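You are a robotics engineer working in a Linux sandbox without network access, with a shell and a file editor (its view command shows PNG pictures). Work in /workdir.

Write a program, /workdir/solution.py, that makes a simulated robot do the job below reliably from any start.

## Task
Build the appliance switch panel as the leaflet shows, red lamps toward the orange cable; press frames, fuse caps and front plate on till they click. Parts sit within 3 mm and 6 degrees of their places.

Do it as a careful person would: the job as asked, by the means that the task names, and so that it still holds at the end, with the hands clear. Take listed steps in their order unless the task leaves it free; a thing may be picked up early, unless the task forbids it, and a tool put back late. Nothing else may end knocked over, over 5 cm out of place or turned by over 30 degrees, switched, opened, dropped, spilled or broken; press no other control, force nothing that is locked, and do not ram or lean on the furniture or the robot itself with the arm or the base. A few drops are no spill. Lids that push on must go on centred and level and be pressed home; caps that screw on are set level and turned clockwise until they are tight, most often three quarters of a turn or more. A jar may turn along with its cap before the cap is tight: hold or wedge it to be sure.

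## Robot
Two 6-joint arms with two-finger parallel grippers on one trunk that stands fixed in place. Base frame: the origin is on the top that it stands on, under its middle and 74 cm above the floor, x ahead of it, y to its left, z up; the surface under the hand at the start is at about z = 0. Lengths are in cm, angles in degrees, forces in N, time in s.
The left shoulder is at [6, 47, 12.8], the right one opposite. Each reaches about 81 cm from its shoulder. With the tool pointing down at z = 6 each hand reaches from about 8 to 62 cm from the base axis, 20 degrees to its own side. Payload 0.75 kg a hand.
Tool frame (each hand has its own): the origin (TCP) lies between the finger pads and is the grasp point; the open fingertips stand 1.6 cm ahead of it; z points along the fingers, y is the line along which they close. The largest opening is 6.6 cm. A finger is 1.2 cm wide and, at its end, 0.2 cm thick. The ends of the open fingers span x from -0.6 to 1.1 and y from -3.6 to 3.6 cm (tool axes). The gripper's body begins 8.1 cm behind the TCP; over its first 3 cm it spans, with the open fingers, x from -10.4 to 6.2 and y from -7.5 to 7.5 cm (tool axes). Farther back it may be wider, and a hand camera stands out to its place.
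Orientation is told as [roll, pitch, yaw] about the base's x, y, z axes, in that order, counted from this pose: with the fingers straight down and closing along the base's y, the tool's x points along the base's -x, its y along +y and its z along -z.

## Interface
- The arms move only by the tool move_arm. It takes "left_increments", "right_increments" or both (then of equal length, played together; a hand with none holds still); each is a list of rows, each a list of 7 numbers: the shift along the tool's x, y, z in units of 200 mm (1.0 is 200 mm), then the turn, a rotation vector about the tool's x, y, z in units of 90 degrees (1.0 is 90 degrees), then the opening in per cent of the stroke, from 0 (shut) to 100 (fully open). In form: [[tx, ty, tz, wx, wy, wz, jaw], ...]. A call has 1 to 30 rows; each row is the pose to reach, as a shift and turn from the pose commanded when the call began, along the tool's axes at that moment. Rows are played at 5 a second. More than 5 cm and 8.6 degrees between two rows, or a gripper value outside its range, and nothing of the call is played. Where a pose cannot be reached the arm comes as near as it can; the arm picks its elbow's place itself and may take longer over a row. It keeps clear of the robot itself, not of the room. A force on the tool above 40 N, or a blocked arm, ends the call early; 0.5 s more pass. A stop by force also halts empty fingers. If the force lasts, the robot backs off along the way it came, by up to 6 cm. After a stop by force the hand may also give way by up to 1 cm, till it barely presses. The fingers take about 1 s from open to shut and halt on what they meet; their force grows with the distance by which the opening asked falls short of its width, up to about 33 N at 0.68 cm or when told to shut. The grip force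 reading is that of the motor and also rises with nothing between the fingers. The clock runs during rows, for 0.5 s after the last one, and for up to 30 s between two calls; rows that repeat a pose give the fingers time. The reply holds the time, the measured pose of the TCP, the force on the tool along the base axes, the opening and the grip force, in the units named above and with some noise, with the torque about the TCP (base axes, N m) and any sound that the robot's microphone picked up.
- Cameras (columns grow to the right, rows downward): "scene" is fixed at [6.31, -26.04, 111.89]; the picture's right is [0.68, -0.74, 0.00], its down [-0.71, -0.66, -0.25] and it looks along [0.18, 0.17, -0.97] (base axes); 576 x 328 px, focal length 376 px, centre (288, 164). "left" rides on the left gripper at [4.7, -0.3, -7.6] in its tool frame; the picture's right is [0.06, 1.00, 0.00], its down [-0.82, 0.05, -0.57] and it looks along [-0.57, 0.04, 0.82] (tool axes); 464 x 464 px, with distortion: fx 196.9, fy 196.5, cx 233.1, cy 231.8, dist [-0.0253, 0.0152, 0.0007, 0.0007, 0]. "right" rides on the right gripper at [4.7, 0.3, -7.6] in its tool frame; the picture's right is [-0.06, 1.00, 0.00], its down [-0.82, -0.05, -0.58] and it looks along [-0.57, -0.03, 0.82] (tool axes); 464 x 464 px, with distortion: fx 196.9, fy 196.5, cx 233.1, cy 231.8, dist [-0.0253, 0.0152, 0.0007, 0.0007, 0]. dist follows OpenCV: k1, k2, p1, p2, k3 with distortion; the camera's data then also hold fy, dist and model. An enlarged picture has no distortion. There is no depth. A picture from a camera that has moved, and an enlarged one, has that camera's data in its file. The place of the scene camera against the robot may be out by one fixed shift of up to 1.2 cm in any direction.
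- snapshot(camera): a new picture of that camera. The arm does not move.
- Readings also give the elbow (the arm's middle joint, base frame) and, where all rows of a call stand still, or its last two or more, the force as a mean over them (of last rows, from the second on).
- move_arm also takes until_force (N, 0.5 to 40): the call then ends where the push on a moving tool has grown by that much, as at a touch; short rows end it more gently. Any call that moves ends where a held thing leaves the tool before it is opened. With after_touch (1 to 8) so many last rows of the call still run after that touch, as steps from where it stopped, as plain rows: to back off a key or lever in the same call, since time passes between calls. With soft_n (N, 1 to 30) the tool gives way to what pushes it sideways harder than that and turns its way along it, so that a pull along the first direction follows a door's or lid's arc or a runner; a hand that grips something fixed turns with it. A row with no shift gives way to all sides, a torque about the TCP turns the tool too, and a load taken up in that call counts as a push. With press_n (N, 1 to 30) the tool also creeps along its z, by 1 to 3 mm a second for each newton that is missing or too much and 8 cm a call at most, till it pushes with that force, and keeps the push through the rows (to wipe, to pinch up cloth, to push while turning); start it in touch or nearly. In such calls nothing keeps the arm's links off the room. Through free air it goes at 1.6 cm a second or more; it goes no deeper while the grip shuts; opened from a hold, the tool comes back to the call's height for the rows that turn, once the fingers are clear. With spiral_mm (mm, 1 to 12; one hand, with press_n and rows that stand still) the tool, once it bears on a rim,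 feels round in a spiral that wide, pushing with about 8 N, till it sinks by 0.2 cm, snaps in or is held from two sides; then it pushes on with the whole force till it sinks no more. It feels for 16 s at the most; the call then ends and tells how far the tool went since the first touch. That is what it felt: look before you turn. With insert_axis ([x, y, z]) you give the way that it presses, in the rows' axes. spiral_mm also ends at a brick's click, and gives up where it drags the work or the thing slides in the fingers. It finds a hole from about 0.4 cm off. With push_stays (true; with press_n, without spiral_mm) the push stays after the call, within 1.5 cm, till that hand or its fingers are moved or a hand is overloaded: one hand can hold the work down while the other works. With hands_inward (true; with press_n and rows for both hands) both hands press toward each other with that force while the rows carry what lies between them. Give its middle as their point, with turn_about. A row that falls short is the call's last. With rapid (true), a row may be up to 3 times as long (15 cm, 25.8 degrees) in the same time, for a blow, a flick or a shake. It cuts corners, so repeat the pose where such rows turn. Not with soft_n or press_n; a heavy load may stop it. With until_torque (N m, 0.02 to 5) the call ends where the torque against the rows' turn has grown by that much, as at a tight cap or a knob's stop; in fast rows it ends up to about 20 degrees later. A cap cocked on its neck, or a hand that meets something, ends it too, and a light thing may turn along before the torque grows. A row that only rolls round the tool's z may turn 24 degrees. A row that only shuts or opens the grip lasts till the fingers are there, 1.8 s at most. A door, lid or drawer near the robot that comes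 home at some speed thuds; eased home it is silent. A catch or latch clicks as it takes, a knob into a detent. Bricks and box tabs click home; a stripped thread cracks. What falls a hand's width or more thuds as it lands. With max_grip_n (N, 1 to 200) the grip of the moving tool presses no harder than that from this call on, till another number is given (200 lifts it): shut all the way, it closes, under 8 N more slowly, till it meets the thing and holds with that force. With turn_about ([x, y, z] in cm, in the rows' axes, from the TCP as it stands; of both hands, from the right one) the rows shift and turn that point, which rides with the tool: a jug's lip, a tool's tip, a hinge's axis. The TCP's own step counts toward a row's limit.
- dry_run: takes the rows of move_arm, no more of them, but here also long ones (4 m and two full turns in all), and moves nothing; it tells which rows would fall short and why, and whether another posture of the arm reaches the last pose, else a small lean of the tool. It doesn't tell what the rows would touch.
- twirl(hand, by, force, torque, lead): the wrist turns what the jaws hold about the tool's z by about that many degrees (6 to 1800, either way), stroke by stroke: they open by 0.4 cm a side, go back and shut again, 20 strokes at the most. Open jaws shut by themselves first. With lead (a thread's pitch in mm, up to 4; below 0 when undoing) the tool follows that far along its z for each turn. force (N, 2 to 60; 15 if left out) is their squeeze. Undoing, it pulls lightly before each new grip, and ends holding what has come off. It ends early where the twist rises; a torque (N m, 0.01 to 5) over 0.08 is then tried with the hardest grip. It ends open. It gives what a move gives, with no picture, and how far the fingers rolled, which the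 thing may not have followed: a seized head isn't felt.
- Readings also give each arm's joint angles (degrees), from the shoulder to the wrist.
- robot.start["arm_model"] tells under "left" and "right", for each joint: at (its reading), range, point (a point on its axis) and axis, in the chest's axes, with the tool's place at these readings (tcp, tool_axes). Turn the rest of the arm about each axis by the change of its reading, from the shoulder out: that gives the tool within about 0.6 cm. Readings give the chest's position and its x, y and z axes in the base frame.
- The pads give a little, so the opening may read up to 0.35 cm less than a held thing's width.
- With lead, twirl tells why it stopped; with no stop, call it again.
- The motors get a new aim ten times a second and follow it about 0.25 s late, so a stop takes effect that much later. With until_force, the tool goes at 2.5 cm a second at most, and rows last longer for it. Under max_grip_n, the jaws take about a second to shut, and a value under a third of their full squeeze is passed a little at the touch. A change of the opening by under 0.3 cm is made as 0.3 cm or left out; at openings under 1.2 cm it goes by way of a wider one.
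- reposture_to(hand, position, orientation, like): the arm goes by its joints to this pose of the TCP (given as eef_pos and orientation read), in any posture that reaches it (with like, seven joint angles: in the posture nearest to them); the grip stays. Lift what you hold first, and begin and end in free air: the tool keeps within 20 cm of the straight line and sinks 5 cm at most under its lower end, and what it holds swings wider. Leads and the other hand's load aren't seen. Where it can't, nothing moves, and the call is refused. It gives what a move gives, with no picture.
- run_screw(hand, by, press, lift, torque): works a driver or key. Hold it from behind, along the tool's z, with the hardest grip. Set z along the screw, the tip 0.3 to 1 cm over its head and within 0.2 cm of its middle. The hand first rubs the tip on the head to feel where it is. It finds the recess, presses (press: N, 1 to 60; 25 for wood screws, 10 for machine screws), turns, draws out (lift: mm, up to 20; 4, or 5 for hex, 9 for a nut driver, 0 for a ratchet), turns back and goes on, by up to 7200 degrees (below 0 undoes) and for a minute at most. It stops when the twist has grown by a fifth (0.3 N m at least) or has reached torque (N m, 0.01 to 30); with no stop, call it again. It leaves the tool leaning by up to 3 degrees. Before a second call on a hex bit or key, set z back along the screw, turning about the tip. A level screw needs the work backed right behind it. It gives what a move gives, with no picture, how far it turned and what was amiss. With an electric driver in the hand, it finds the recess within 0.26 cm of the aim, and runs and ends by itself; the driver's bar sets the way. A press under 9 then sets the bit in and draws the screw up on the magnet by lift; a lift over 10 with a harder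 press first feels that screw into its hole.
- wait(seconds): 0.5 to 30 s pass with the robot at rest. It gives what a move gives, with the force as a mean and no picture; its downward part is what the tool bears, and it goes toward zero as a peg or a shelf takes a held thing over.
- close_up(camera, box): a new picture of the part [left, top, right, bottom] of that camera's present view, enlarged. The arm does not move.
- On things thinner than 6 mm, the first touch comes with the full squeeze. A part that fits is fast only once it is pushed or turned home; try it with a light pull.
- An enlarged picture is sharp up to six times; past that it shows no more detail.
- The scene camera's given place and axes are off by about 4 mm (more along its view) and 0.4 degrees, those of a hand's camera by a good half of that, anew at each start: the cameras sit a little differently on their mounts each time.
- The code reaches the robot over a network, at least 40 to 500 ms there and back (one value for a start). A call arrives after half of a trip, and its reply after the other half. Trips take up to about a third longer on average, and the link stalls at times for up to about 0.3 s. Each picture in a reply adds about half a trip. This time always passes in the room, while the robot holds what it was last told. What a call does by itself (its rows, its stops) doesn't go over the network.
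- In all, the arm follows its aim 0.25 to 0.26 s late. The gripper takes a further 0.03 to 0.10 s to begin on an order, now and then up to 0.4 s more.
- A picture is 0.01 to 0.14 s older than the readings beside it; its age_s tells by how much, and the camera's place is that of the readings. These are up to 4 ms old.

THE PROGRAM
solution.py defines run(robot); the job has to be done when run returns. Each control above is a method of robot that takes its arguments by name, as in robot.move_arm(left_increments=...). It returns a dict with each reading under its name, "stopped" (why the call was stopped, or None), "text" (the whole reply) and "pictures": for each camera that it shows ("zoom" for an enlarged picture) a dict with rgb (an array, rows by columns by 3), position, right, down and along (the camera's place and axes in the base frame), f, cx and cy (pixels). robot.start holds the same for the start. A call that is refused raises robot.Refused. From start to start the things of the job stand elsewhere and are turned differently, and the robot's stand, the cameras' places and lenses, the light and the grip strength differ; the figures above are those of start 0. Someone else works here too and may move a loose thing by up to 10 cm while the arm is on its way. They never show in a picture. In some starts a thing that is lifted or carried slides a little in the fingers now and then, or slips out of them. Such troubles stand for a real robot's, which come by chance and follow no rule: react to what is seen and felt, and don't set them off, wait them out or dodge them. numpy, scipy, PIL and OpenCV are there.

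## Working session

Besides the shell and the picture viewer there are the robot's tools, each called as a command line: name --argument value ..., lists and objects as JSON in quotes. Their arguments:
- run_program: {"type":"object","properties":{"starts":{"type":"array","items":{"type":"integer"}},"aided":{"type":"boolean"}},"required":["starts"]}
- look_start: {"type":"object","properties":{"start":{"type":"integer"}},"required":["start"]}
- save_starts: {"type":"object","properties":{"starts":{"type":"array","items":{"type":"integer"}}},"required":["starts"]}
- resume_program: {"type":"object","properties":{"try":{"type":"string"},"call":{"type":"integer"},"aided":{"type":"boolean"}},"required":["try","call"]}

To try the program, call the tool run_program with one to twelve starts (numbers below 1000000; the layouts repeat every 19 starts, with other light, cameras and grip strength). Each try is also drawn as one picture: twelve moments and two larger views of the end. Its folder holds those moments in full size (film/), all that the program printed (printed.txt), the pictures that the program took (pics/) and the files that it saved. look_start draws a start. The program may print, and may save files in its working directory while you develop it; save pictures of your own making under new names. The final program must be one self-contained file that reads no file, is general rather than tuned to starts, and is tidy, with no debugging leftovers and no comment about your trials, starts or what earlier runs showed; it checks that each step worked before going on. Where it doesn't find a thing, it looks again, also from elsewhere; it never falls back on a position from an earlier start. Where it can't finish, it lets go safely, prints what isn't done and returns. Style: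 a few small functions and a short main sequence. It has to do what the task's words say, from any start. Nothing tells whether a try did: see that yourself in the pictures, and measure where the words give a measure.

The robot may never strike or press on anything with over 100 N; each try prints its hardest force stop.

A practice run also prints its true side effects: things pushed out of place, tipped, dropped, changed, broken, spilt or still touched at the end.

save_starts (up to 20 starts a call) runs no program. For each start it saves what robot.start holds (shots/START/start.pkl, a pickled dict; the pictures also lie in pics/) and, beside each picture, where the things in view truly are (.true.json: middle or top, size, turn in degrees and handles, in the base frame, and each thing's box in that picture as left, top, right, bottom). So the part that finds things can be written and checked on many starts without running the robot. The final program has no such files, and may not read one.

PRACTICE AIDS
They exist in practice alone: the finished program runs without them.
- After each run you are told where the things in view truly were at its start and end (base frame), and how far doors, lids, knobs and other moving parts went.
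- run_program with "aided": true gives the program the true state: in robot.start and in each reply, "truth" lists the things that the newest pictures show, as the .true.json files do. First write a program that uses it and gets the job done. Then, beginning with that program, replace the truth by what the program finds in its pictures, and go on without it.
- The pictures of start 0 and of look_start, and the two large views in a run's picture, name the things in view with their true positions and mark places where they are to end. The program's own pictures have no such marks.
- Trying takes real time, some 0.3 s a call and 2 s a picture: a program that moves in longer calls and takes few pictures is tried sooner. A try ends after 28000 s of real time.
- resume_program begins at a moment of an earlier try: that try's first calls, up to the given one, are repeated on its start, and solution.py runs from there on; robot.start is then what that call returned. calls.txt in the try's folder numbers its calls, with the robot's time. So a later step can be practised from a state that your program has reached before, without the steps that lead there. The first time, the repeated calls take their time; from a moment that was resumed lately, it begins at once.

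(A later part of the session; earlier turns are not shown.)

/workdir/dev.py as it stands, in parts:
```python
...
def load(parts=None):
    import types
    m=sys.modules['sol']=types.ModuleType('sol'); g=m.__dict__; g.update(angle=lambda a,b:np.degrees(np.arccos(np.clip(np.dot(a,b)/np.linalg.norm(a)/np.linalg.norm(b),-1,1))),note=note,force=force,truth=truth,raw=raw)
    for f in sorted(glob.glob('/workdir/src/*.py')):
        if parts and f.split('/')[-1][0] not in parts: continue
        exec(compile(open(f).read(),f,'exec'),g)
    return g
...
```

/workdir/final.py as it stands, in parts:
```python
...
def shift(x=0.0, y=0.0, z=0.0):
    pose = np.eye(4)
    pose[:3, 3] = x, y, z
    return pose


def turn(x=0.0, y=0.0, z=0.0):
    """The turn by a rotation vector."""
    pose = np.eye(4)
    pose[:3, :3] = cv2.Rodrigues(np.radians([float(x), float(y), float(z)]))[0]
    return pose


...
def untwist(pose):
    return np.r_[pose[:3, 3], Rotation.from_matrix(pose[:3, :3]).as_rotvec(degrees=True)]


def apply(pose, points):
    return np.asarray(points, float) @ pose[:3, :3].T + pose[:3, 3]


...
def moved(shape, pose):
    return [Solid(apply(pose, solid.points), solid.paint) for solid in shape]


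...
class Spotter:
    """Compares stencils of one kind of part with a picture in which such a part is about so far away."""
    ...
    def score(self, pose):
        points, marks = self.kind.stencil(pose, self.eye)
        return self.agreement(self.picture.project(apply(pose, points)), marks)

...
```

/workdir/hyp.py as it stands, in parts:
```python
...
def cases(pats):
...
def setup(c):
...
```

```bash
cd /workdir && cat src/e_spot.py src/g_grips.py src/h_plan.py src/j_main.py; cat hyp.py; cat harness.py
```

```text
# ---------------------------------------------------------------- spotting parts by their paints

class Kind:
    """A sort of part: its shape, the paint to look for, the ways it can lie and the turns that leave it alike."""

    def __init__(self, name, shape, keys, rests, period=360, stand=0.0, foils=()):
        self.name, self.shape, self.keys, self.period = name, shape, keys, period
        self.family, self.stand = name.replace("racked ", ""), stand
        self.corners = np.concatenate([solid.points for solid in shape])
        self.middle = (self.corners.min(0) + self.corners.max(0)) / 2
        self.radius = norm(self.corners - self.middle, axis=1).max()
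        self.rests = [shift(z=stand - apply(rest, self.corners)[:, 2].min()) @ rest for rest in rests]
        self.large = self.radius > 5
        self.paints = sorted(({solid.paint for solid in shape} | set(foils)) - {"brass"})
        self.stencils = {}

    def alike(self, pose, step=None):
        """The poses in which the part looks the same."""
        return [pose @ turn(z=yaw) for yaw in range(0, 360, max(self.period, step or 1))]

    def nearest(self, pose, to):
        """Of the poses that look the same, the one nearest to another."""
        return pose @ turn(z=self.period * round(heading(inv(pose) @ to) / self.period))

    def rested(self, picture, pose, others):
        """A pose that is nearly one of the ways to lie is fitted again as exactly that: pictures tell tilt poorly."""
        up = max((pose[:3, :3] @ rest[2, :3] for rest in self.rests), key=lambda up: up[2])
        if up[2] < 0.99 or self.period == 1:
            return pose
        middle = shift(*apply(pose, self.middle))
        level = turn(*np.degrees(np.cross(up, (0, 0, 1)))) @ inv(middle) @ pose
        return Fit([picture], moved(self.shape, level), middle, others, (.3, .3, .3, .05, .05, 3), 0.4).pose @ level

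    def stencil(self, pose, eye):
        """Points on and around the part as seen from about there, with a column for each paint."""
        toward = apply(inv(pose), eye) - self.middle
        key = tuple(np.rint(4 * toward / norm(toward)))
        if key not in self.stencils:
            back = np.array(key) / norm(key)
            across = np.linalg.svd([back])[2][1:]
            eye, ticks = self.middle + 10 * self.radius * back, np.linspace(-1.3, 1.3, 35) * self.radius
            rays = self.middle - eye + np.stack(np.meshgrid(ticks, ticks), -1).reshape(-1, 2) @ across
            depth, which, _ = cast(placed(self.shape, np.eye(4)), eye, rays)
            away, nearest = distance_transform_edt(which.reshape(35, 35) < 0, return_indices=True)
            points = eye + rays * depth.reshape(35, 35)[tuple(nearest)].reshape(-1, 1)
            paints = np.array([solid.paint for solid in self.shape] + [""])[which]
            keep = away.ravel() < 3.7
            self.stencils[key] = points[keep], (paints[keep, None] == self.paints).astype(np.float32)
        return self.stencils[key]


class Spotter:
    """Compares stencils of one kind of part with a picture in which such a part is about so far away."""

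    def __init__(self, picture, kind, distance):
        self.picture, self.kind, self.eye = picture, kind, picture.pose[:3, 3]
        self.size = kind.radius * picture.f / distance
        self.zoom = min(1.0, 28 / self.size)
        self.maps = np.dstack([cv2.resize(picture.paint(name), None, fx=self.zoom, fy=self.zoom,
                                          interpolation=cv2.INTER_AREA) for name in kind.paints])
        self.weights = np.array([WEIGHTS.get(name, 1.0) for name in kind.paints], np.float32)

    def agreement(self, pixels, marks):
        """The correlation between a stencil's paints and those seen at each of some sets of pixels."""
        height, width, _ = self.maps.shape
        at = (pixels * self.zoom).astype(int)
        seen = self.maps[np.clip(at[..., 1], 0, height - 1), np.clip(at[..., 0], 0, width - 1)] * self.weights
        seen, marks = seen - seen.mean(-2, keepdims=True), (marks - marks.mean(0)) * self.weights
        power = (marks ** 2).sum() + 1e-6
        return (seen * marks).sum((-1, -2)) / np.sqrt(power * ((seen ** 2).sum((-1, -2)) + 0.03 * power))

    def score(self, pose):
        points, marks = self.kind.stencil(pose, self.eye)
        return self.agreement(self.picture.project(apply(pose, points)), marks)

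    def leads(self):
        """Pixels worth a try, each with the paint that it would be the middle of."""
        found, size = [], self.size * self.zoom
        for key in self.kind.keys:
            paint = self.maps[..., self.kind.paints.index(key)]
            if self.kind.large:
                near = cv2.blur(paint, (int(1.5 * size),) * 2)[::int(0.6 * size), ::int(0.6 * size)]
                found += [(key, at[::-1] * int(0.6 * size)) for at in np.argwhere((near > 0.12) & (near < 0.85))]
                continue
            width = size * (0.45 if len(self.kind.paints) == 1 else 0.15 if key == "red" else 0.3)
            raised = cv2.GaussianBlur(paint, (0, 0), width) - cv2.GaussianBlur(paint, (0, 0), 2 * width)
            peaks = np.argwhere((raised == cv2.dilate(raised, np.ones((int(size / 2) | 1,) * 2))) & (raised > 0.04))
            found += [(key, at[::-1]) for at in peaks[np.argsort(-raised[tuple(peaks.T)])[:int(24 / self.kind.radius)]]]
        return [(key, (at + 0.5) / self.zoom) for key, at in found]

    def guesses(self, key, pixel, level):
        """The best score and pose of each way of lying, for a part with a paint centred near a pixel."""
        kind, picture, found = self.kind, self.picture, []
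        ticks = np.linspace(-.25, .25, 6 if kind.large else 5) * self.size
        steps = np.stack(np.meshgrid(ticks, ticks), -1).reshape(-1, 2)
        foot, column = picture.on_level(pixel, level + 1), kind.paints.index(key)
        for rest in kind.rests:
            best = (0, None)
            for yaw in range(0, kind.period if rest[2, 2] > 0.9 else 360, 15):
                pose = shift(*foot[:2], level) @ turn(z=yaw) @ rest
                points, marks = kind.stencil(pose, self.eye)
                points = apply(pose, points)
                middle = np.average(points, 0, marks[:, column] + 1e-6)
                pixels = picture.project(points[::2] + picture.on_level(pixel, middle[2]) - middle)
                scores = self.agreement(pixels + steps[:, None], marks[::2])
                if scores.max() > best[0]:
                    there = picture.on_level(pixel + steps[scores.argmax()], middle[2])
                    best = scores.max(), shift(*there - middle) @ pose
            found.append(best)
        return [guess for guess in found if guess[0] > 0.3]

    def polish(self, pose):
        """Climbs to the best score nearby; returns it with its pose."""
        ray = apply(pose, self.kind.middle) - self.eye
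        stride, rise = 0.08 * self.kind.radius, 0.7 * self.kind.large
        tilt = 8 if len(self.kind.rests) > 2 else 0
        moves = np.array([(stride, 0, 0, 0, 0, 0), (0, stride, 0, 0, 0, 0), (*ray * rise / ray[2], 0, 0, 0),
                          (0, 0, 0, tilt, 0, 0), (0, 0, 0, 0, tilt, 0), (0, 0, 0, 0, 0, 6)])
        moves = np.r_[np.zeros((1, 6)), moves[moves.any(1)], -moves[moves.any(1)]]
        for scale in (1, 0.5, 0.25):
            points, marks = self.kind.stencil(pose, self.eye)
            nudges = np.array([twist(move * scale) for move in moves])
            for _ in range(6):
                centre = shift(*apply(pose, self.kind.middle))
                poses = centre @ nudges @ inv(centre) @ pose
                pixels = self.picture.project(points @ poses[:, :3, :3].transpose(0, 2, 1) + poses[:, None, :3, 3])
                scores = self.agreement(pixels, marks) - 0.002 * moves.any(1)
                pose = poses[scores.argmax()]
                if scores.argmax() == 0:
                    break
        return scores.max(), pose

    def best(self, level_at, wanted, most):
        """Scores and poses of the likeliest parts, among the pixels that are wanted."""
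        guesses = [guess for key, pixel in self.leads() if wanted(pixel)
                   for guess in self.guesses(key, pixel, level_at(pixel))]
        guesses.sort(key=lambda guess: -guess[0])
        return sorted((self.polish(pose) for _, pose in guesses[:most]), key=lambda guess: -guess[0])


WEIGHTS = dict(red=2.0, orange=1.5, blue=1.4, green=1.4, yellow=1.4, black=0.8)
UPRIGHT = [np.eye(4)]
TUMBLED = UPRIGHT + [turn(x=86), turn(x=-86), turn(y=76), turn(y=-76)]
KINDS = {kind.name: kind for kind in (
    Kind("box", BOX, ["white"], UPRIGHT),
    Kind("plate", PLATE, ["steel"], UPRIGHT, 180, 2),
    Kind("frame", FRAME, ["grey"], UPRIGHT, 180, 0.8),
    *(Kind(paint + " switch", switch(paint), [paint], TUMBLED) for paint in ("blue", "green", "yellow")),
    Kind("black switch", switch("black"), ["black", "red"], TUMBLED, foils=("blue", "green", "yellow")),
    Kind("fuse module", HOLDER, ["white"], TUMBLED, 180),
    Kind("cap", CAP, ["black"], UPRIGHT, 1),
    Kind("racked fuse", RACKED_FUSE, ["steel"], UPRIGHT, 1, 1.2),
    Kind("fuse", FUSE, ["steel"], [turn(x=90)], 1))}
# ---------------------------------------------------------------- where the gripper fits

FINGER_DOTS = np.array([(x, y, 1.6 - back) for back in (0, .3, .6, 1, 1.4, 1.9, 2.5, 3.2, 4.1, 5.5, 7.5)
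                        for x in np.linspace(-.3 - .33 * back, .85 + .2 * back, 4)
                        for y in (.02 * back, .2 + .42 * back)])
BODY_DOTS = np.array([(x, y, -8.1) for x in np.linspace(-10.4, 6.2, 10) for y in np.linspace(-7.5, 7.5, 9)] +
                     [(x, y, z) for x in (-10.4, 0, 6.2) for y in (-7.5, 0, 7.5) for z in (-11, -16)] +
                     [(x, y, -7) for x in (3.5, 6.2) for y in (-1.5, 1.5)])


class Grip:
    """A way to hold a part: the tool's pose in the part's frame, and the width between the fingers. To keep off
    an obstacle, the tool may come at the part from somewhat aside, opened wider."""

    def __init__(self, point, yaw, tilt, width, cost=0.0, aside=0.0):
        lift = 0.55 * abs(np.sin(np.radians(tilt)))
        self.pose = shift(*point) @ shift(z=lift) @ turn(z=yaw) @ turn(y=tilt) @ DOWN @ shift(*-TIP)
        self.yaw, self.tilt, self.width, self.cost, self.aside = yaw, tilt, width, cost, aside
        self.way, self.opening = (yaw, width, aside), min(width + 1.4 + 2 * abs(aside), STROKE)

    def round(self, part, back=0.0):
        """The tool's pose with the open fingers round a part, or some way back from there."""
        return part.pose @ self.pose @ shift(y=self.aside, z=-back)


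def grips(spots, yaws, width, tilts, cost=0.0):
    return [Grip(spot, yaw, tilt, width, cost + (tilt / 20) ** 2) for spot in spots for yaw in yaws
            for tilt in range(tilts[0], tilts[1] + 1, 6)]


ALONG, ACROSS, ROUND = (-90, 90), (0, 180), range(0, 360, 15)
MODULES = [name for name in KINDS if name.endswith(("switch", "module"))]
MODULE_GRIPS = grips([(0, 0, 2.62)], ALONG, 3.17, (-54, 54)) + grips([(0, 0, 2.62)], ACROSS, 2.0, (-54, 54), 1)
ASIDE_GRIPS = [Grip((0, 0, 2.62), grip.yaw, grip.tilt, grip.width, grip.cost, aside)
               for grip in MODULE_GRIPS for aside in (-1, 1)]
RAILS = [(x, y) for x in (-2.455, 2.455) for y in (-1.27, 1.27)]
FRAME_GRIPS = [grip for z, cost in ((-.2, 0), (.15, 3)) for grip in grips([(0, 0, z)], ALONG, 5.7, (-36, 36), cost) +
               grips([(x, y, z) for x, y in RAILS], ALONG, .79, (-30, 30), cost + 1.5)]
# The plate is held through two windows, with the lower corners of the fingertips between the blocks that it lies on.
PLATE_GRIPS = [Grip((0, -np.copysign(0.95 + 0.011 * abs(tilt), yaw * tilt), .75), yaw, tilt, 2.6, (tilt / 20) ** 2)
               for yaw in ALONG for tilt in range(-36, 37, 6)]
GRIPS = {"frame": FRAME_GRIPS,
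         "plate": PLATE_GRIPS,
         "cap": grips([(0, 0, .6)], ROUND, 1.56, (-54, 0)),
         "fuse": grips([(0, 0, 1.75)], ROUND, .6, (-54, 0)),
         **dict.fromkeys(MODULES, MODULE_GRIPS)}
BODY_GRIPS = [Grip((0, 0, 0.55), yaw, tilt, width) for yaws, width in ((ALONG, 3.95), (ACROSS, 2.16))
              for yaw in yaws for tilt in range(-180, 180, 10) if abs(tilt) >= 60]


class Room:
    """Measures how clear of a scene the gripper is."""

    def __init__(self, scene):
        planes = [solid.planes @ inv(pose) for solid, pose in scene]
        self.starts = np.cumsum([0] + [len(p) for p in planes[:-1]])
        self.planes = np.concatenate(planes).astype(np.float32)

    def depth(self, points):
        """About how far each point is outside the scene."""
        heights = self.planes[:, :3] @ np.float32(points).T + self.planes[:, 3:]
        return np.maximum.reduceat(heights, self.starts).min(0)

    def gap(self, pose, opening):
        """What is left of the gripper's clearance after a margin that grows toward the wrist."""
        side = FINGER_DOTS + (0, opening / 2, 0)
        dots = np.r_[side, side * (1, -1, 1), BODY_DOTS]
        return (self.depth(apply(pose, dots)) - 0.07 * (1.6 - dots[:, 2])).min()
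# ---------------------------------------------------------------- choosing how to move a part

SPOTS = [(x, y) for x in (13, 24, 28, 32, 36, 40, 44) for y in range(-44, 45, 4)]
RING = np.array([(r * np.cos(a), r * np.sin(a), 0) for r in (0.3, 0.65, 1) for a in np.arange(16) * np.pi / 8])
RELAY_COST = 3.0


class Seat:
    """A place in the box. On its way down a part first meets something at the height entry above it, and it is
    let go at the height drop. If it has to click, spread tells how far apart the fingers are that press it."""

    def __init__(self, family, place, entry, drop=0.0, spread=None, colour=None):
        self.kind, self.pose, self.colour = KINDS[family], shift(*place), colour
        self.entry, self.drop, self.spread = entry, drop, spread
        self.name = f"{colour or ''} {family} at x {place[0]}, y {place[1]} in the box".strip()

    def fits(self, part):
        return not part.seated and part.kind.family == self.kind.family and part.colour in (None, self.colour)


class Move:
    """One pick and place. Its target is in the box's frame if it is the seat, else in the base frame."""

    def __init__(self, cost, hand, grip, target, final):
        self.cost, self.hand, self.grip, self.target, self.final = cost, hand, grip, target, final


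class Planner:
    """Finds the easiest way of a part to its seat, if need be by way of a free spot where it is gripped anew."""

    def __init__(self, world, part):
        self.world, self.part, self.kind = world, part, part.kind
        self.room, self.known = Room(world.scene([part])), {}
        self.failed = [(hand, grip.way) for hand, grip in world.failed_at(part.kind, part.middle)]

    def strain(self, hand, grip, pose, play, aside=0.0):
        """The cost of a grip on the part at a pose, with the fingers some play wider; infinite if it cannot be had."""
        tool, opening = pose @ grip.pose @ shift(y=aside), min(grip.width + play + 2 * abs(aside), STROKE)
        key = hand.name, opening, np.rint(20 * tool).astype(int).tobytes()
            left = min(hand.room(p) for p in (tool, shift(z=4) @ tool, tool @ shift(z=-4)))
            gap = self.room.gap(tool, opening) if left > 3 else 0
            self.known[key] = 10 / left + 0.05 / gap if gap > 0.05 else np.inf

    def picks(self, grips):
        """The grips that can be had where the part lies, with their costs. A way of gripping that has failed here
        costs more, and after two failures it is given up."""
        options = [(self.strain(hand, grip, self.part.pose, 1.2, grip.aside), hand, grip)
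                   for hand in self.world.hands for grip in grips if self.failed.count((hand, grip.way)) < 2]
        return [(cost + grip.cost / 4 + 2 * self.failed.count((hand, grip.way)), hand, grip)
                for cost, hand, grip in options if cost < np.inf]

    def insertions(self, seat):
        box, play = shift(z=seat.drop) @ self.world.box.pose, 0.1 if seat.drop > 1 else 0.5
        moves = [Move(grip.cost + self.strain(hand, grip, box @ target, play), hand, grip, target, True)
                 for hand in self.world.hands for grip in GRIPS[self.kind.family]
                 for target in seat.kind.alike(seat.pose, 15)]
        return sorted((move for move in moves if move.cost < np.inf), key=lambda move: move.cost)

    def free_spots(self):
        """Level places on the board or the table with nothing on them."""
        ring = RING * (self.kind.radius + 0.8)
        for x, y in SPOTS:
            for level in (0, 1.2):
                if (self.room.depth(ring + (x, y, level + 0.7)).min() > 0.5 and
                        self.room.depth(ring + (x, y, level - 0.3)).max() < 0 and
                        all(norm(at - (x, y)) > radius + self.kind.radius for at, radius in self.world.stands)):
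                    yield shift(x, y, level)

    def relays(self, picks, rests, onward):
        """Moves that set the part down elsewhere in one of some rests, with the cost of the onward moves from there."""
        picks = sorted(picks, key=lambda pick: pick[0])[:24]
        ways = [(0.02 * (norm(spot[:3, 3] - self.part.middle) + norm(spot[:3, 3] - self.world.box.middle)), spot)
                for spot in self.free_spots()]
        good = 0
        for way, spot in sorted(ways, key=lambda item: item[0]):
            if good > 30 or not picks:
                return
            for pose in [spot @ turn(z=yaw) @ rest for yaw in range(0, 360, 30) for rest in rests]:
                cost, hand, grip = min(((cost + self.strain(hand, grip, pose, 1.2), hand, grip)
                                        for cost, hand, grip in picks), key=lambda pick: pick[0])
                if cost < np.inf:
                    later = min([move.cost + self.strain(move.hand, move.grip, pose, 1.2) for move in onward] + [40])
                    good += later < 40
                    yield Move(RELAY_COST + cost + way + later, hand, grip, pose, False)

    def best(self, seat):
        family = self.kind.family
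        picks, insertions = self.picks(GRIPS[family]), self.insertions(seat)
        if not insertions:
            return None
        costs = {(hand, grip): cost for cost, hand, grip in picks}
        moves = [Move(move.cost + costs[move.hand, move.grip], move.hand, move.grip, move.target, True)
                 for move in insertions if (move.hand, move.grip) in costs]
        if family != "fuse" and min([move.cost for move in moves] + [np.inf]) > insertions[0].cost + RELAY_COST + 1:
            moves += self.relays(picks, UPRIGHT, insertions[:6])
        if family in MODULES and (self.failed or not moves):
            moves += self.relays(self.picks(ASIDE_GRIPS), UPRIGHT, insertions[:6])
        if family in MODULES and not moves:
            slanted = [Move(0, hand, grip, None, False) for hand in self.world.hands for grip in GRIPS[family]
                       if abs(grip.tilt) == 48]
            moves += self.relays(self.picks(BODY_GRIPS), self.kind.rests[1:], slanted)
        return min(moves, key=lambda move: move.cost, default=None)
# ---------------------------------------------------------------- the job

def get_ready(world):
    """Finds the box, learns the arms' errors on it, and finds the parts."""
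    for _ in range(3):
        try:
            world.find_box()
            world.calibrate()
            return world.survey()
        except Mishap:
            free_hand(world)
    raise Stuck("the arms cannot move freely")


def run(robot):
    world, seats = World(robot), list(LEAFLET)
    try:
        get_ready(world)
        while seats:
            fill(world, seats[0])
            seats.pop(0)
        print("The panel is built.")
    except (Stuck, Mishap, robot.Refused) as trouble:
        print(f"Stopped because {trouble}. Not done:", "; ".join(seat.name for seat in seats))
        with suppress(Mishap, robot.Refused):
            free_hand(world)
    with suppress(Mishap, robot.Refused):
        world.use(None)
"""dev: candidate fits for in-hand pictures, with perturbed priors"""
import sys,os; sys.path.insert(0,'/workdir')
os.environ['OMP_NUM_THREADS']='1'; os.environ['OPENBLAS_NUM_THREADS']='1'
from dev import *
g=load(); globals().update({k:v for k,v in g.items() if k[0]!='_'}); cv2.setNumThreads(1)
import re
def cases(pats):
    out=[]
    for run in sorted(sum((glob.glob('runs/'+p) for p in pats),[])):
        if not os.path.exists(run+'/log.txt'): continue
        L=open(run+'/log.txt').read().split('\n'); first=None
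        for i,l in enumerate(L):
            if l.startswith('PLAN'): mod=' switch at' in l or 'module at' in l; first=None; chain=[]
            if l.startswith('held') and mod:
                n=int(l.split('#')[1])
                if first is None: first=n; continue
                pan=None
                for m in (L[i+1],L[i-1]):
                    if m.startswith('panel'): pan=int(m.split('#')[1])
                out.append((run,n,first,pan,L[i-1].startswith('panel') and L[i-2].startswith('felt')))
    return out
def setup(c):
    run,n,first,pan,inseat=c
    pic,k=getnote(g,run,n); _,k0=getnote(g,run,first)
    op,hp=k['fingers']; fing=placed(fingers(op-.1)+knuckles(op),hp)
    scene=[]
    if pan is not None:
        kp=pickle.load(open(f'{run}/notes/{pan:03d}.pkl','rb'))
        scene=[it for name,P in kp['items'] for it in placed(KINDS[name].shape,P)]
    start=hp@inv(k0['fingers'][1])@k0['found']
    pads=hp@shift(*TIP)@turn(y=np.degrees(np.arctan2(-hp[2,0],-hp[2,2])))
    return pic,KINDS[k['kind']],pads,start,k['before'],k['found'],fing,scene
if __name__=='__main__':
    C=cases(['030_*','033_*','035_*','043_*']); print(len(C),sum(c[4] for c in C))
    for c in C:
        pic,kind,pads,start,before,found,fing,scene=setup(c)
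        d=untwist(inv(pads)@found@inv(start)@pads)
        if abs(d[2])>0.3 or abs(d[4])>3: print(c[0][5:],c[1],kind.name,'in seat' if c[4] else '',d)
import sys; sys.path.insert(0,'/workdir')
import os; os.environ['OMP_NUM_THREADS']='1'; os.environ['OPENBLAS_NUM_THREADS']='1'
from dev import *
g=load(); globals().update({k:v for k,v in g.items() if k[0]!='_'}); cv2.setNumThreads(1)
import traceback
RESUME=open('/workdir/resume.txt').read().split()
def run(robot):
    try:
        if RESUME: w,first=restore(g,robot,'/workdir/runs/'+RESUME[0])
        else:
            w,first=World(Spy(robot)),0; w.find_box(); w.calibrate(); w.survey(); note('missing',[k.name for k in w.missing()])
        if os.path.exists('/workdir/hook.py'): exec(open('/workdir/hook.py').read(),dict(g,g=g,w=w))
        try:
            for k in range(first,len(LEAFLET)):
                save(w,f's{k}',k); fill(w,LEAFLET[k])
            save(w,'end',len(LEAFLET)); note('DONE')
        except Stuck as e:
            note('STUCK',LEAFLET[k].name,e); free_hand(w)
        w.use(None)
    except Exception:
        note('CRASH',traceback.format_exc()); print('crash',traceback.format_exc()[-200:])
```

```bash
cd /workdir && time python3 hyp.py 2>&1 | tail -70; cat dev.py
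```

```text
795 77
030_start46 89 black switch  [ 0.03  0.   -0.17  0.68 -3.18 -0.27]
030_start48 73 green switch  [-0.01  0.01  0.82  0.05 -4.74 -0.1 ]
030_start51 97 fuse module  [ 0.02  0.1  -0.42  0.98 -1.29 -0.52]
030_start52 55 blue switch  [ 0.   -0.    0.51  0.05  0.85  0.14]
030_start52 57 blue switch  [-0.    0.    0.5   0.15  0.96  0.18]
030_start52 81 black switch  [ 0.03 -0.04  0.51  0.75 -1.09  0.03]
030_start52 85 black switch  [ 0.04 -0.06  0.74  1.35 -0.85 -0.11]
030_start52 87 black switch  [ 0.03 -0.05  0.73  1.41 -0.93 -0.06]
030_start52 94 black switch  [ 0.01  0.04 -0.32 -0.2  -2.   -0.01]
030_start53 71 green switch  [ 0.    0.    0.52  0.13  0.67 -0.1 ]
030_start53 73 green switch  [-0.03  0.01  0.58 -0.34 -1.05 -0.39]
030_start53 80 black switch  [-0.11  0.05  0.26 -0.18  8.64 -0.07]
030_start53 81 black switch  [-0.1   0.06  0.27 -0.16  8.58 -0.1 ]
030_start54 66 green switch  [-0.01 -0.03  0.37  1.08 -1.08 -0.03]
030_start54 68 green switch  [ 0.04 -0.03  0.35  1.58  1.47  0.04]
030_start54 81 black switch  [ 0.   -0.01  0.41  0.25  0.33 -0.35]
030_start54 83 black switch  [ 0.01 -0.06  1.38  0.3   0.11 -0.47]
030_start54 119 fuse module  [-0.   -0.01  0.5   0.09  0.95  0.09]
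030_start54 121 fuse module  [-0.02 -0.01  0.51  0.14  0.85  0.03]
030_start56 75 green switch  [ 0.15  0.    0.25 -0.08  6.56  0.3 ]
030_start56 103 fuse module  [-0.   -0.02  0.52 -0.12  2.53 -0.11]
030_start56 104 fuse module  [ 0.   -0.03  0.51 -0.22  2.62 -0.12]
030_start58 69 green switch  [-0.01 -0.02  0.62  0.36  2.5   0.19]
033_start58 114 fuse module  [ 0.01 -0.02  0.32  0.09  0.14  0.08]
033_start59 59 blue switch  [ 0.    0.01  0.38  0.2   0.08 -0.2 ]
033_start61 90 green switch in seat [ 0.    0.02 -0.31  0.09 -0.16 -0.19]
043_start80 61 green switch  [ -0.95  -0.03   0.4   -0.23 -32.17   0.07]
043_start86 64 blue switch  [-0.01 -0.01  0.36  0.61 -0.07 -0.1 ]
043_start86 75 green switch in seat [-0.    0.07 -0.67 -0.17  0.    0.12]
043_start86 76 green switch  [ 0.02  0.06 -0.54 -0.17 -0.1   0.13]
043_start86 80 green switch  [ 0.02  0.05 -0.37  0.02 -0.23  0.09]
043_start86 83 green switch in seat [ 0.01  0.06 -0.49  0.07 -0.28  0.27]
043_start86 84 green switch  [ 0.01  0.05 -0.41  0.11 -0.37  0.34]
043_start86 92 green switch in seat [ -1.06   0.07   0.37   0.16 -45.39   0.26]
043_start89 101 fuse module  [-0.    0.    0.64 -0.75  0.08  0.27]
043_start89 104 fuse module in seat [ 0.01 -0.03  0.57 -0.4   0.06  0.31]
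043_start90 93 fuse module  [-0.    0.06  0.81 -0.7   0.03 -0.1 ]
043_start90 96 fuse module in seat [ 0.29  0.04  0.44 -0.97 22.05  0.01]
043_start90 97 fuse module  [ 0.29  0.01  0.44 -1.07 22.04 -0.04]
043_start90 104 fuse module in seat [ 0.2  -0.08 -0.34 -0.86 -2.7  -0.98]
043_start90 105 fuse module  [ 0.2  -0.13 -0.62 -0.89 -2.69 -0.86]
043_start91 81 black switch  [-0.    0.03  0.43 -0.45  0.02 -0.13]
import sys, glob, json, pickle, time
import cv2, numpy as np
np.set_printoptions(precision=2,suppress=True,linewidth=200)
def load(parts=None):
    import types
    m=sys.modules['sol']=types.ModuleType('sol'); g=m.__dict__; g.update(angle=lambda a,b:np.degrees(np.arccos(np.clip(np.dot(a,b)/np.linalg.norm(a)/np.linalg.norm(b),-1,1))),note=note,force=force,truth=truth,raw=raw)
    for f in sorted(glob.glob('/workdir/src/*.py')):
        if parts and f.split('/')[-1][0] not in parts: continue
        exec(compile(open(f).read(),f,'exec'),g)
    return g
def shot(path):
    j=json.load(open(path[:-4]+'.json')); j['rgb']=cv2.imread(path)[:,:,::-1].copy()
    return j
def campose(j):
    M=np.eye(4); R=np.array([j['right'],j['down'],j['along']]).T
    u,_,vt=np.linalg.svd(R); M[:3,:3]=u@vt; M[:3,3]=j['position']; return M
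def draw(g,pic,items,others=(),scale=1,step=5):
    im=np.ascontiguousarray(np.clip(pic.rgb[:,:,::-1]*255,0,255).astype(np.uint8))
    if scale!=1: im=cv2.resize(im,None,fx=scale,fy=scale,interpolation=cv2.INTER_CUBIC)
    for shape,pose in items:
        e=g['outline'](pic,shape,pose,others,step)
        if not len(e[0]): continue
        px,ac,found,w=g['matches'](pic,pose,e,2)
        for p,f,ww in zip(px,found,w):
            c=(0,255,0) if abs(f)<1.3 and ww>0.1 else (0,0,255)
            cv2.circle(im,tuple(np.rint((p*scale-0.5)*16).astype(int).tolist()),16,c,-1,cv2.LINE_AA,4)
    return im

NOTES=[]
def note(*a,**k):
    """dev log: text to log.txt, pictures to notes/"""
    import os
    txt=' '.join(str(np.round(x,2)) if isinstance(x,(np.ndarray,np.floating,float)) else str(x) for x in a)
    if 'picture' in k:
        p=k.pop('picture'); os.makedirs('notes',exist_ok=True); n=len(os.listdir('notes'))
        k.update(jpg=cv2.imencode('.png',np.clip(p.rgb*255+.5,0,255).astype(np.uint8))[1],f=p.f,cx=p.centre[0],cy=p.centre[1],pose=p.pose,text=txt)
        pickle.dump(k,open(f'notes/{n:03d}.pkl','wb')); txt+=f' #{n}'
    open('log.txt','a').write(txt+'\n')
def getnote(g,run,n):
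    k=pickle.load(open(f'{run}/notes/{n:03d}.pkl','rb')); k['rgb']=cv2.imdecode(k['jpg'],1)
    return g['Picture'](k,k['pose']),k

def raw(hand,r): open('raw.txt','a').write(json.dumps([hand.name,list(hand.aim),list(hand.joints),r.get(hand.name+'_mean force',r[hand.name+'_contact_force']),r[hand.name+'_wrist_torque']])+'\n')
def force(hand): return np.array(hand.robot.last[hand.name+'_contact_force'])
def truth(hand,point,r=3):
    T=hand.robot.truth or []; out=[]
    for t in T:
        at=t.get('centre',t.get('middle',t.get('top')))
        if at is not None and np.linalg.norm(np.array(at)-point)<r: out.append((t["name"][:11],at,t.get("yaw"),t.get("tilt")))
    return out
class Spy:
    """dev: counts calls and keeps the last reply"""
    def __init__(s,robot,n=0): s.robot=robot; s.n=n; s.start=robot.start; s.Refused=robot.Refused; s.last=None; s.truth=None
    def __getattr__(s,name):
        f=getattr(s.robot,name)
        def call(**k):
            r=f(**k); s.n+=1; s.truth=r.get('truth',s.truth)
            if name!='close_up':
                s.last=r; open('all.txt','a').write(json.dumps([s.n,name,{a:(b[-1] if a.endswith('ments') else b) for a,b in k.items()},r['text']])+'\n')
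                if r.get('stopped') or 'heard' in r['text'] or 'press_n' in k or 'reach' in r['text'] or name=='reposture_to' and 0: note(f'  [{s.n}]',name,'spiral' if 'press_n' in k else '',r['time'],'|',' / '.join(l for l in r['text'].split('\n') if not l.startswith(('left_','right_','chest','time','left joints','right joints')))[:260])
            return r
        return call
class _P(pickle.Pickler):
    def persistent_id(s,o):
        if isinstance(o,Spy): return ('robot',)
        if type(o).__name__=='Kind': return ('kind',o.name)
def save(w,name,extra=None):
    spy=w.hands[0].robot
    _P(open(name+'.pkl','wb')).dump((spy.n,w,extra)); note('saved',name,'at call',spy.n,'t',spy.last and spy.last['time'],'cpu',round(time.process_time()))
def restore(g,robot,path):
    spy=Spy(robot)
    class U(pickle.Unpickler):
        def persistent_load(s,p): return spy if p[0]=='robot' else g['KINDS'][p[1]]
    spy.n,w,extra=U(open(path,'rb')).load(); spy.last=robot.start
    return w,extra
real	0m15.934s
user	0m13.765s
sys	0m1.381s
```

```bash
cd /workdir && cat > hyp2.py <<'EOF'
"""dev: candidate fits for in-hand pictures, with perturbed priors"""
from hyp import *
import multiprocessing as mp
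def one(c):
    pic,kind,pads,start,before,found,fing,scene=setup(c)
    d=untwist(inv(pads)@found@inv(start)@pads)
    out={'case':c,'moved':d,'kind':kind.name}
    sp=Spotter(pic,kind,norm(apply(start,kind.middle)-pic.pose[:3,3]))
    rng=np.random.default_rng(c[1])
    sw=rng.choice([-1,1])*rng.uniform(10,40); sl=rng.uniform(0.3,0.8)
    for name,pert in (('none',np.eye(4)),('slide',shift(z=-sl)),('swing',turn(y=sw)@shift(z=-rng.uniform(0,.4)))):
        pose=pads@pert@inv(pads)@start
        shape=moved(kind.shape,inv(pads)@pose)
        res={}
        for occ in (0,1):
            others=fing+(scene if occ else [])
            def fitted(play,swing,reach,starts=(0,)):
                return [Fit([pic],shape,pads@turn(y=s),others,(*play,.4,swing,.4),reach,5) for s in starts]
            F=fitted((.005,.05,.3),.1,0)+fitted((.005,.05,.3),.1,.8)+fitted((.6,.1,.6),8,.8,(0,-15,15,-30,30,-45,45))
            res[occ]=[(f.share,f.count,float(sp.score(f.pose@inv(pads)@pose)),untwist(inv(pads)@f.pose@inv(pads)@pose@inv(start)@pads),untwist(inv(pads)@f.pose)) for f in F]
            if not scene: res[1]=res[0]; break
        out[name]=res
    return out
if __name__=='__main__':
    C=cases(['030_*','033_*','035_*','043_*'])
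    with mp.Pool(2) as p: R=p.map(one,C,8)
    pickle.dump(R,open('/tmp/hyp.pkl','wb'))
EOF
time python3 hyp2.py
```

```text
Still running in the background as job /tmp/bash_jobs.1000/1a5c36afeaee (pid 12098).
```

```bash
cd /workdir && cat > hyp3.py <<'EOF'
import pickle,numpy as np
np.set_printoptions(precision=2,suppress=True,linewidth=200)
R=pickle.load(open('/tmp/hyp.pkl','rb'))
# reference: cases in chains that never moved
bad_chain={(r['case'][0],r['case'][2]) for r in R if abs(r['moved'][2])>0.25 or abs(r['moved'][4])>3}
good=[r for r in R if (r['case'][0],r['case'][2]) not in bad_chain]
print(len(R),len(good))
def old(F):
    fit=F[1]; L=F[2:3] if fit[0]>0.33 else F[2:]
    loose=max(L,key=lambda f:f[0])
    return loose if abs(loose[4][4])>7 and loose[0]>fit[0]+.15 else fit
def rule(m=.03,lm=.15,wp=0,th=.33):
    val=lambda f:f[0]+wp*f[2]
    def r(F):
        fit=F[1] if val(F[1])>val(F[0])+m else F[0]
        L=F[2:3] if fit[0]>th else F[2:]
        loose=max(L,key=val)
        return loose if abs(loose[4][4])>7 and val(loose)>val(fit)+lm else fit
    return r
def wrong(f): return abs(f[3][2])>.3 or abs(f[3][0])>.2 or abs(f[3][4])>7
def ev(name,r,occ):
    out=[]
    for inseat in (0,1):
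        S=[x for x in good if bool(x['case'][4])==bool(inseat)]
        out.append([f"{sum(wrong(r(x[p][occ])) for x in S)}/{len(S)}" for p in ('none','slide','swing')])
    print(name,occ,out)
if __name__=='__main__':
  for occ in (0,1):
    ev('old',old,occ)
    for m in (0,.03,.06): ev(f'm{m}',rule(m),occ)
    for wp in (0.3,.6,1):
        for lm in (.1,.15,.2): ev(f'wp{wp} lm{lm}',rule(.03,lm,wp),occ)
    for wp in (0,0.3,.6,1):
        for lm in (.1,.15,.2): ev(f'wp{wp} lm{lm} th.5',rule(.03,lm,wp,.5),occ)
EOF
python3 hyp3.py
```

```text
795 703
old 0 [['2/637', '5/637', '209/637'], ['0/66', '1/66', '24/66']]
m0 0 [['1/637', '5/637', '214/637'], ['0/66', '1/66', '25/66']]
m0.03 0 [['1/637', '5/637', '212/637'], ['0/66', '1/66', '24/66']]
m0.06 0 [['1/637', '5/637', '211/637'], ['0/66', '1/66', '23/66']]
wp0.3 lm0.1 0 [['2/637', '5/637', '189/637'], ['1/66', '2/66', '14/66']]
wp0.3 lm0.15 0 [['1/637', '5/637', '200/637'], ['0/66', '1/66', '17/66']]
wp0.3 lm0.2 0 [['0/637', '5/637', '214/637'], ['0/66', '1/66', '24/66']]
wp0.6 lm0.1 0 [['2/637', '5/637', '187/637'], ['1/66', '1/66', '14/66']]
wp0.6 lm0.15 0 [['2/637', '5/637', '196/637'], ['0/66', '1/66', '18/66']]
wp0.6 lm0.2 0 [['1/637', '5/637', '211/637'], ['0/66', '1/66', '22/66']]
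wp1 lm0.1 0 [['2/637', '5/637', '191/637'], ['0/66', '1/66', '18/66']]
wp1 lm0.15 0 [['2/637', '5/637', '199/637'], ['0/66', '1/66', '20/66']]
wp1 lm0.2 0 [['2/637', '5/637', '211/637'], ['0/66', '1/66', '22/66']]
wp0 lm0.1 th.5 0 [['23/637', '23/637', '141/637'], ['4/66', '4/66', '16/66']]
wp0 lm0.15 th.5 0 [['8/637', '9/637', '161/637'], ['1/66', '2/66', '22/66']]
wp0 lm0.2 th.5 0 [['1/637', '6/637', '209/637'], ['0/66', '1/66', '29/66']]
wp0.3 lm0.1 th.5 0 [['21/637', '19/637', '114/637'], ['3/66', '4/66', '9/66']]
wp0.3 lm0.15 th.5 0 [['8/637', '10/637', '141/637'], ['0/66', '1/66', '13/66']]
wp0.3 lm0.2 th.5 0 [['5/637', '6/637', '168/637'], ['0/66', '1/66', '23/66']]
wp0.6 lm0.1 th.5 0 [['20/637', '18/637', '111/637'], ['2/66', '3/66', '9/66']]
wp0.6 lm0.15 th.5 0 [['10/637', '11/637', '128/637'], ['0/66', '1/66', '13/66']]
wp0.6 lm0.2 th.5 0 [['6/637', '6/637', '159/637'], ['0/66', '1/66', '21/66']]
wp1 lm0.1 th.5 0 [['24/637', '21/637', '118/637'], ['1/66', '2/66', '13/66']]
wp1 lm0.15 th.5 0 [['12/637', '12/637', '132/637'], ['0/66', '1/66', '15/66']]
wp1 lm0.2 th.5 0 [['9/637', '7/637', '156/637'], ['0/66', '1/66', '18/66']]
old 1 [['0/637', '1/637', '184/637'], ['0/66', '1/66', '25/66']]
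m0 1 [['0/637', '2/637', '188/637'], ['0/66', '1/66', '26/66']]
m0.03 1 [['0/637', '2/637', '187/637'], ['0/66', '1/66', '26/66']]
m0.06 1 [['0/637', '2/637', '187/637'], ['0/66', '1/66', '24/66']]
wp0.3 lm0.1 1 [['2/637', '2/637', '170/637'], ['0/66', '1/66', '25/66']]
wp0.3 lm0.15 1 [['0/637', '2/637', '181/637'], ['0/66', '1/66', '25/66']]
wp0.3 lm0.2 1 [['0/637', '2/637', '203/637'], ['0/66', '1/66', '26/66']]
wp0.6 lm0.1 1 [['3/637', '2/637', '172/637'], ['1/66', '1/66', '27/66']]
wp0.6 lm0.15 1 [['0/637', '2/637', '185/637'], ['0/66', '1/66', '27/66']]
wp0.6 lm0.2 1 [['0/637', '2/637', '202/637'], ['0/66', '1/66', '28/66']]
wp1 lm0.1 1 [['2/637', '2/637', '179/637'], ['1/66', '1/66', '28/66']]
wp1 lm0.15 1 [['0/637', '2/637', '191/637'], ['0/66', '1/66', '28/66']]
wp1 lm0.2 1 [['0/637', '2/637', '203/637'], ['0/66', '1/66', '29/66']]
wp0 lm0.1 th.5 1 [['20/637', '21/637', '110/637'], ['1/66', '2/66', '16/66']]
wp0 lm0.15 th.5 1 [['5/637', '8/637', '136/637'], ['0/66', '1/66', '20/66']]
wp0 lm0.2 th.5 1 [['2/637', '4/637', '190/637'], ['0/66', '1/66', '21/66']]
wp0.3 lm0.1 th.5 1 [['24/637', '20/637', '97/637'], ['1/66', '2/66', '16/66']]
wp0.3 lm0.15 th.5 1 [['5/637', '8/637', '124/637'], ['0/66', '1/66', '19/66']]
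wp0.3 lm0.2 th.5 1 [['2/637', '4/637', '158/637'], ['0/66', '1/66', '21/66']]
wp0.6 lm0.1 th.5 1 [['23/637', '23/637', '101/637'], ['2/66', '2/66', '20/66']]
wp0.6 lm0.15 th.5 1 [['6/637', '11/637', '121/637'], ['0/66', '1/66', '21/66']]
wp0.6 lm0.2 th.5 1 [['2/637', '5/637', '151/637'], ['0/66', '1/66', '23/66']]
wp1 lm0.1 th.5 1 [['25/637', '25/637', '111/637'], ['1/66', '3/66', '21/66']]
wp1 lm0.15 th.5 1 [['11/637', '14/637', '126/637'], ['0/66', '1/66', '22/66']]
wp1 lm0.2 th.5 1 [['4/637', '6/637', '149/637'], ['0/66', '1/66', '24/66']]
```

```bash
cd /workdir && cat > hyp4.py <<'EOF'
from hyp3 import *
for r in R:
    if (r['case'][0],r['case'][2]) in bad_chain and (abs(r['moved'][2])>0.25 or abs(r['moved'][4])>3):
        o=[f(r['none'][occ]) for f,occ in ((old,0),(old,1),(rule(.03),1),(rule(.03,.2,.3),1))]
        print(r['case'][0][5:],r['case'][1],r['kind'][:6],'S' if r['case'][4] else ' ',r['moved'][[0,2,4]],'|',*[f"{x[3][[0,2,4]]} {x[0]:.2f}" for x in o])
EOF
python3 hyp4.py
```

```text
795 703
030_start46 89 black    [ 0.03 -0.17 -3.18] | [ 0.   -0.04 -0.07] 0.47 [ 0.   -0.06  0.03] 0.44 [ 0.   -0.05  0.02] 0.43 [ 0.   -0.05  0.02] 0.43
030_start48 73 green    [-0.01  0.82 -4.74] | [ 0.   0.2 -0. ] 0.33 [ 0.   0.2 -0. ] 0.35 [ 0.   0.2 -0. ] 0.35 [ 0.   0.2 -0. ] 0.35
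030_start51 97 fuse m   [ 0.02 -0.42 -1.29] | [-0.    0.01 -0.04] 0.46 [-0.    0.   -0.03] 0.47 [-0.    0.   -0.03] 0.48 [-0.    0.   -0.03] 0.48
030_start52 55 blue s   [0.   0.51 0.85] | [0.   0.5  0.03] 0.45 [0.   0.5  0.02] 0.44 [0.   0.5  0.02] 0.44 [0.   0.5  0.02] 0.44
030_start52 57 blue s   [-0.    0.5   0.96] | [0.   0.49 0.02] 0.43 [0.   0.49 0.02] 0.44 [0.   0.49 0.02] 0.44 [0.   0.49 0.02] 0.44
030_start52 81 black    [ 0.03  0.51 -1.09] | [ 0.   -0.02  0.13] 0.47 [-0.   -0.02 -0.01] 0.37 [-0.   -0.02 -0.01] 0.37 [-0.   -0.02 -0.01] 0.37
030_start52 85 black    [ 0.04  0.74 -0.85] | [-0.02  0.02 11.56] 0.53 [-0.02  0.03 11.87] 0.50 [-0.02  0.03 11.87] 0.50 [-0.02  0.03 11.87] 0.50
030_start52 87 black    [ 0.03  0.73 -0.93] | [-0.04  0.23 11.81] 0.61 [-0.04  0.23 11.81] 0.61 [0.   0.06 0.02] 0.45 [0.   0.06 0.02] 0.45
030_start52 94 black    [ 0.01 -0.32 -2.  ] | [ 0.   -0.56 -0.07] 0.42 [ 0.   -0.56 -0.  ] 0.41 [-0.   -0.06  0.01] 0.46 [-0.   -0.06  0.01] 0.46
030_start53 71 green    [0.   0.52 0.67] | [0.   0.51 0.05] 0.45 [0.   0.51 0.04] 0.43 [0.   0.51 0.04] 0.43 [0.   0.51 0.04] 0.43
030_start53 73 green    [-0.03  0.58 -1.05] | [-0.    0.44 -0.04] 0.45 [0.   0.49 0.02] 0.53 [0.   0.49 0.02] 0.53 [0.   0.49 0.02] 0.53
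030_start53 80 black    [-0.11  0.26  8.64] | [-0.11  0.26  8.64] 0.56 [-0.11  0.26  8.64] 0.56 [-0.11  0.26  8.64] 0.56 [-0.    0.02 -0.02] 0.40
030_start53 81 black    [-0.1   0.27  8.58] | [-0.    0.01 -0.01] 0.39 [0.   0.   0.01] 0.35 [ 0.   -0.    0.01] 0.35 [ 0.   -0.    0.01] 0.35
030_start54 66 green    [-0.01  0.37 -1.08] | [-0.    0.39 -0.03] 0.46 [ 0.    0.37 -0.02] 0.56 [-0.    0.14 -0.04] 0.53 [-0.    0.14 -0.04] 0.53
030_start54 68 green    [0.04 0.35 1.47] | [-0.    0.13 -0.01] 0.35 [0.01 0.13 0.  ] 0.42 [0.01 0.13 0.  ] 0.41 [0.01 0.13 0.  ] 0.41
030_start54 81 black    [0.   0.41 0.33] | [0.04 0.51 7.18] 0.59 [0.03 0.57 8.37] 0.58 [0.03 0.57 8.37] 0.58 [0.   0.4  0.01] 0.41
030_start54 83 black    [0.01 1.38 0.11] | [-0.    0.22 -0.01] 0.33 [ 0.    0.22 -0.  ] 0.32 [ 0.    0.22 -0.  ] 0.32 [ 0.    0.22 -0.  ] 0.32
030_start54 119 fuse m   [-0.    0.5   0.95] | [-0.    0.49 -0.01] 0.38 [-0.    0.49 -0.01] 0.39 [-0.    0.49 -0.01] 0.39 [-0.    0.49 -0.01] 0.39
030_start54 121 fuse m   [-0.02  0.51  0.85] | [-0.    0.52  0.01] 0.43 [-0.    0.46  0.  ] 0.39 [-0.    0.46  0.  ] 0.39 [-0.    0.46  0.  ] 0.39
030_start56 75 green    [0.15 0.25 6.56] | [0.   0.15 0.  ] 0.31 [-0.    0.93  0.02] 0.49 [-0.    0.93  0.02] 0.49 [-0.    0.93  0.02] 0.49
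030_start56 96 yellow   [0.   0.28 2.47] | [0.   0.28 0.01] 0.46 [0.   0.27 0.02] 0.44 [0.   0.27 0.02] 0.44 [0.   0.27 0.02] 0.44
030_start56 103 fuse m   [-0.    0.52  2.53] | [0.   0.5  0.04] 0.49 [0.   0.5  0.04] 0.49 [0.   0.5  0.04] 0.49 [0.   0.5  0.04] 0.49
030_start56 104 fuse m   [0.   0.51 2.62] | [0.01 0.49 0.03] 0.45 [0.   0.49 0.03] 0.48 [0.   0.49 0.03] 0.48 [0.   0.49 0.03] 0.48
030_start58 69 green    [-0.01  0.62  2.5 ] | [-0.    0.58  0.01] 0.52 [-0.    0.58  0.01] 0.50 [-0.    0.58  0.01] 0.50 [-0.    0.58  0.01] 0.50
033_start58 114 fuse m   [0.01 0.32 0.14] | [0.   0.33 0.06] 0.45 [0.   0.34 0.05] 0.50 [0.   0.34 0.06] 0.51 [0.   0.34 0.06] 0.51
033_start59 59 blue s   [0.   0.38 0.08] | [-0.    0.39 -0.01] 0.49 [-0.    0.4  -0.01] 0.48 [-0.    0.35  0.05] 0.48 [-0.    0.35  0.05] 0.48
033_start61 90 green  S [ 0.   -0.31 -0.16] | [-0.   -0.29 -0.02] 0.48 [-0.   -0.29 -0.01] 0.41 [-0.   -0.3  -0.02] 0.41 [-0.   -0.3  -0.02] 0.41
043_start80 61 green    [ -0.95   0.4  -32.17] | [-0.11  0.05 23.4 ] 0.45 [-0.11  0.05 23.4 ] 0.45 [-0.11  0.05 23.4 ] 0.45 [0.   0.   0.01] 0.30
043_start86 64 blue s   [-0.01  0.36 -0.07] | [-0.01  0.36 -0.04] 0.71 [-0.01  0.36 -0.04] 0.71 [-0.01  0.36 -0.04] 0.71 [-0.01  0.36 -0.04] 0.71
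043_start86 75 green  S [-0.   -0.67  0.  ] | [-0.   -0.66 -0.04] 0.30 [-0.   -0.66 -0.04] 0.30 [ 0.    0.38 -0.  ] 0.38 [ 0.    0.38 -0.  ] 0.38
043_start86 76 green    [ 0.02 -0.54 -0.1 ] | [ 0.02 -0.53 -0.01] 0.47 [ 0.02 -0.53 -0.01] 0.42 [ 0.01 -0.53 -0.01] 0.41 [ 0.01 -0.53 -0.01] 0.41
043_start86 80 green    [ 0.02 -0.37 -0.23] | [ 0.01 -0.36 -0.01] 0.38 [ 0.01  0.38 -0.01] 0.47 [ 0.01  0.38 -0.01] 0.47 [ 0.01  0.38 -0.01] 0.47
043_start86 83 green  S [ 0.01 -0.49 -0.28] | [ 0.   -0.45 -0.03] 0.43 [ 0.   -0.45 -0.03] 0.47 [ 0.   -0.45 -0.03] 0.47 [ 0.   -0.45 -0.03] 0.47
043_start86 84 green    [ 0.01 -0.41 -0.37] | [ 0.   -0.43 -0.02] 0.36 [ 0.   -0.43 -0.02] 0.36 [ 0.   0.3 -0. ] 0.40 [ 0.   0.3 -0. ] 0.40
043_start86 92 green  S [ -1.06   0.37 -45.39] | [ -1.06   0.37 -45.39] 0.39 [-0.    0.06  0.01] 0.48 [-0.    0.06  0.01] 0.46 [-0.    0.06  0.01] 0.46
043_start89 101 fuse m   [-0.    0.64  0.08] | [ 0.    0.63 -0.  ] 0.44 [0.   0.63 0.01] 0.38 [0.   0.63 0.01] 0.38 [0.   0.63 0.01] 0.38
043_start89 104 fuse m S [0.01 0.57 0.06] | [ 0.    0.58 -0.01] 0.47 [ 0.    0.58 -0.02] 0.53 [ 0.    0.58 -0.02] 0.53 [ 0.    0.58 -0.02] 0.53
043_start90 93 fuse m   [-0.    0.81  0.03] | [ 0.    0.81 -0.  ] 0.22 [-0.    0.54 -0.08] 0.27 [-0.    0.54 -0.08] 0.27 [-0.    0.54 -0.08] 0.27
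043_start90 96 fuse m S [ 0.29  0.44 22.05] | [ 0.29  0.43 22.05] 0.54 [ 0.29  0.32 21.9 ] 0.47 [ 0.29  0.32 21.9 ] 0.47 [ 0.29  0.32 21.9 ] 0.47
043_start90 97 fuse m   [ 0.29  0.44 22.04] | [ 0.29  0.43 22.03] 0.54 [ 0.29  0.43 22.04] 0.55 [ 0.29  0.43 22.04] 0.55 [ 0.29  0.43 22.04] 0.55
043_start90 104 fuse m S [ 0.2  -0.34 -2.7 ] | [-0.02  0.05 -0.07] 0.46 [-0.01  0.04 -0.02] 0.44 [-0.01  0.04 -0.03] 0.44 [-0.01  0.04 -0.03] 0.44
043_start90 105 fuse m   [ 0.2  -0.62 -2.69] | [-0.01  0.04 -0.02] 0.37 [-0.01  0.04 -0.02] 0.37 [-0.01  0.04 -0.02] 0.39 [-0.01  0.04 -0.02] 0.39
043_start91 81 black    [-0.    0.43  0.02] | [-0.    0.42 -0.01] 0.47 [-0.    0.42 -0.01] 0.47 [-0.    0.42 -0.02] 0.49 [-0.    0.42 -0.02] 0.49
```

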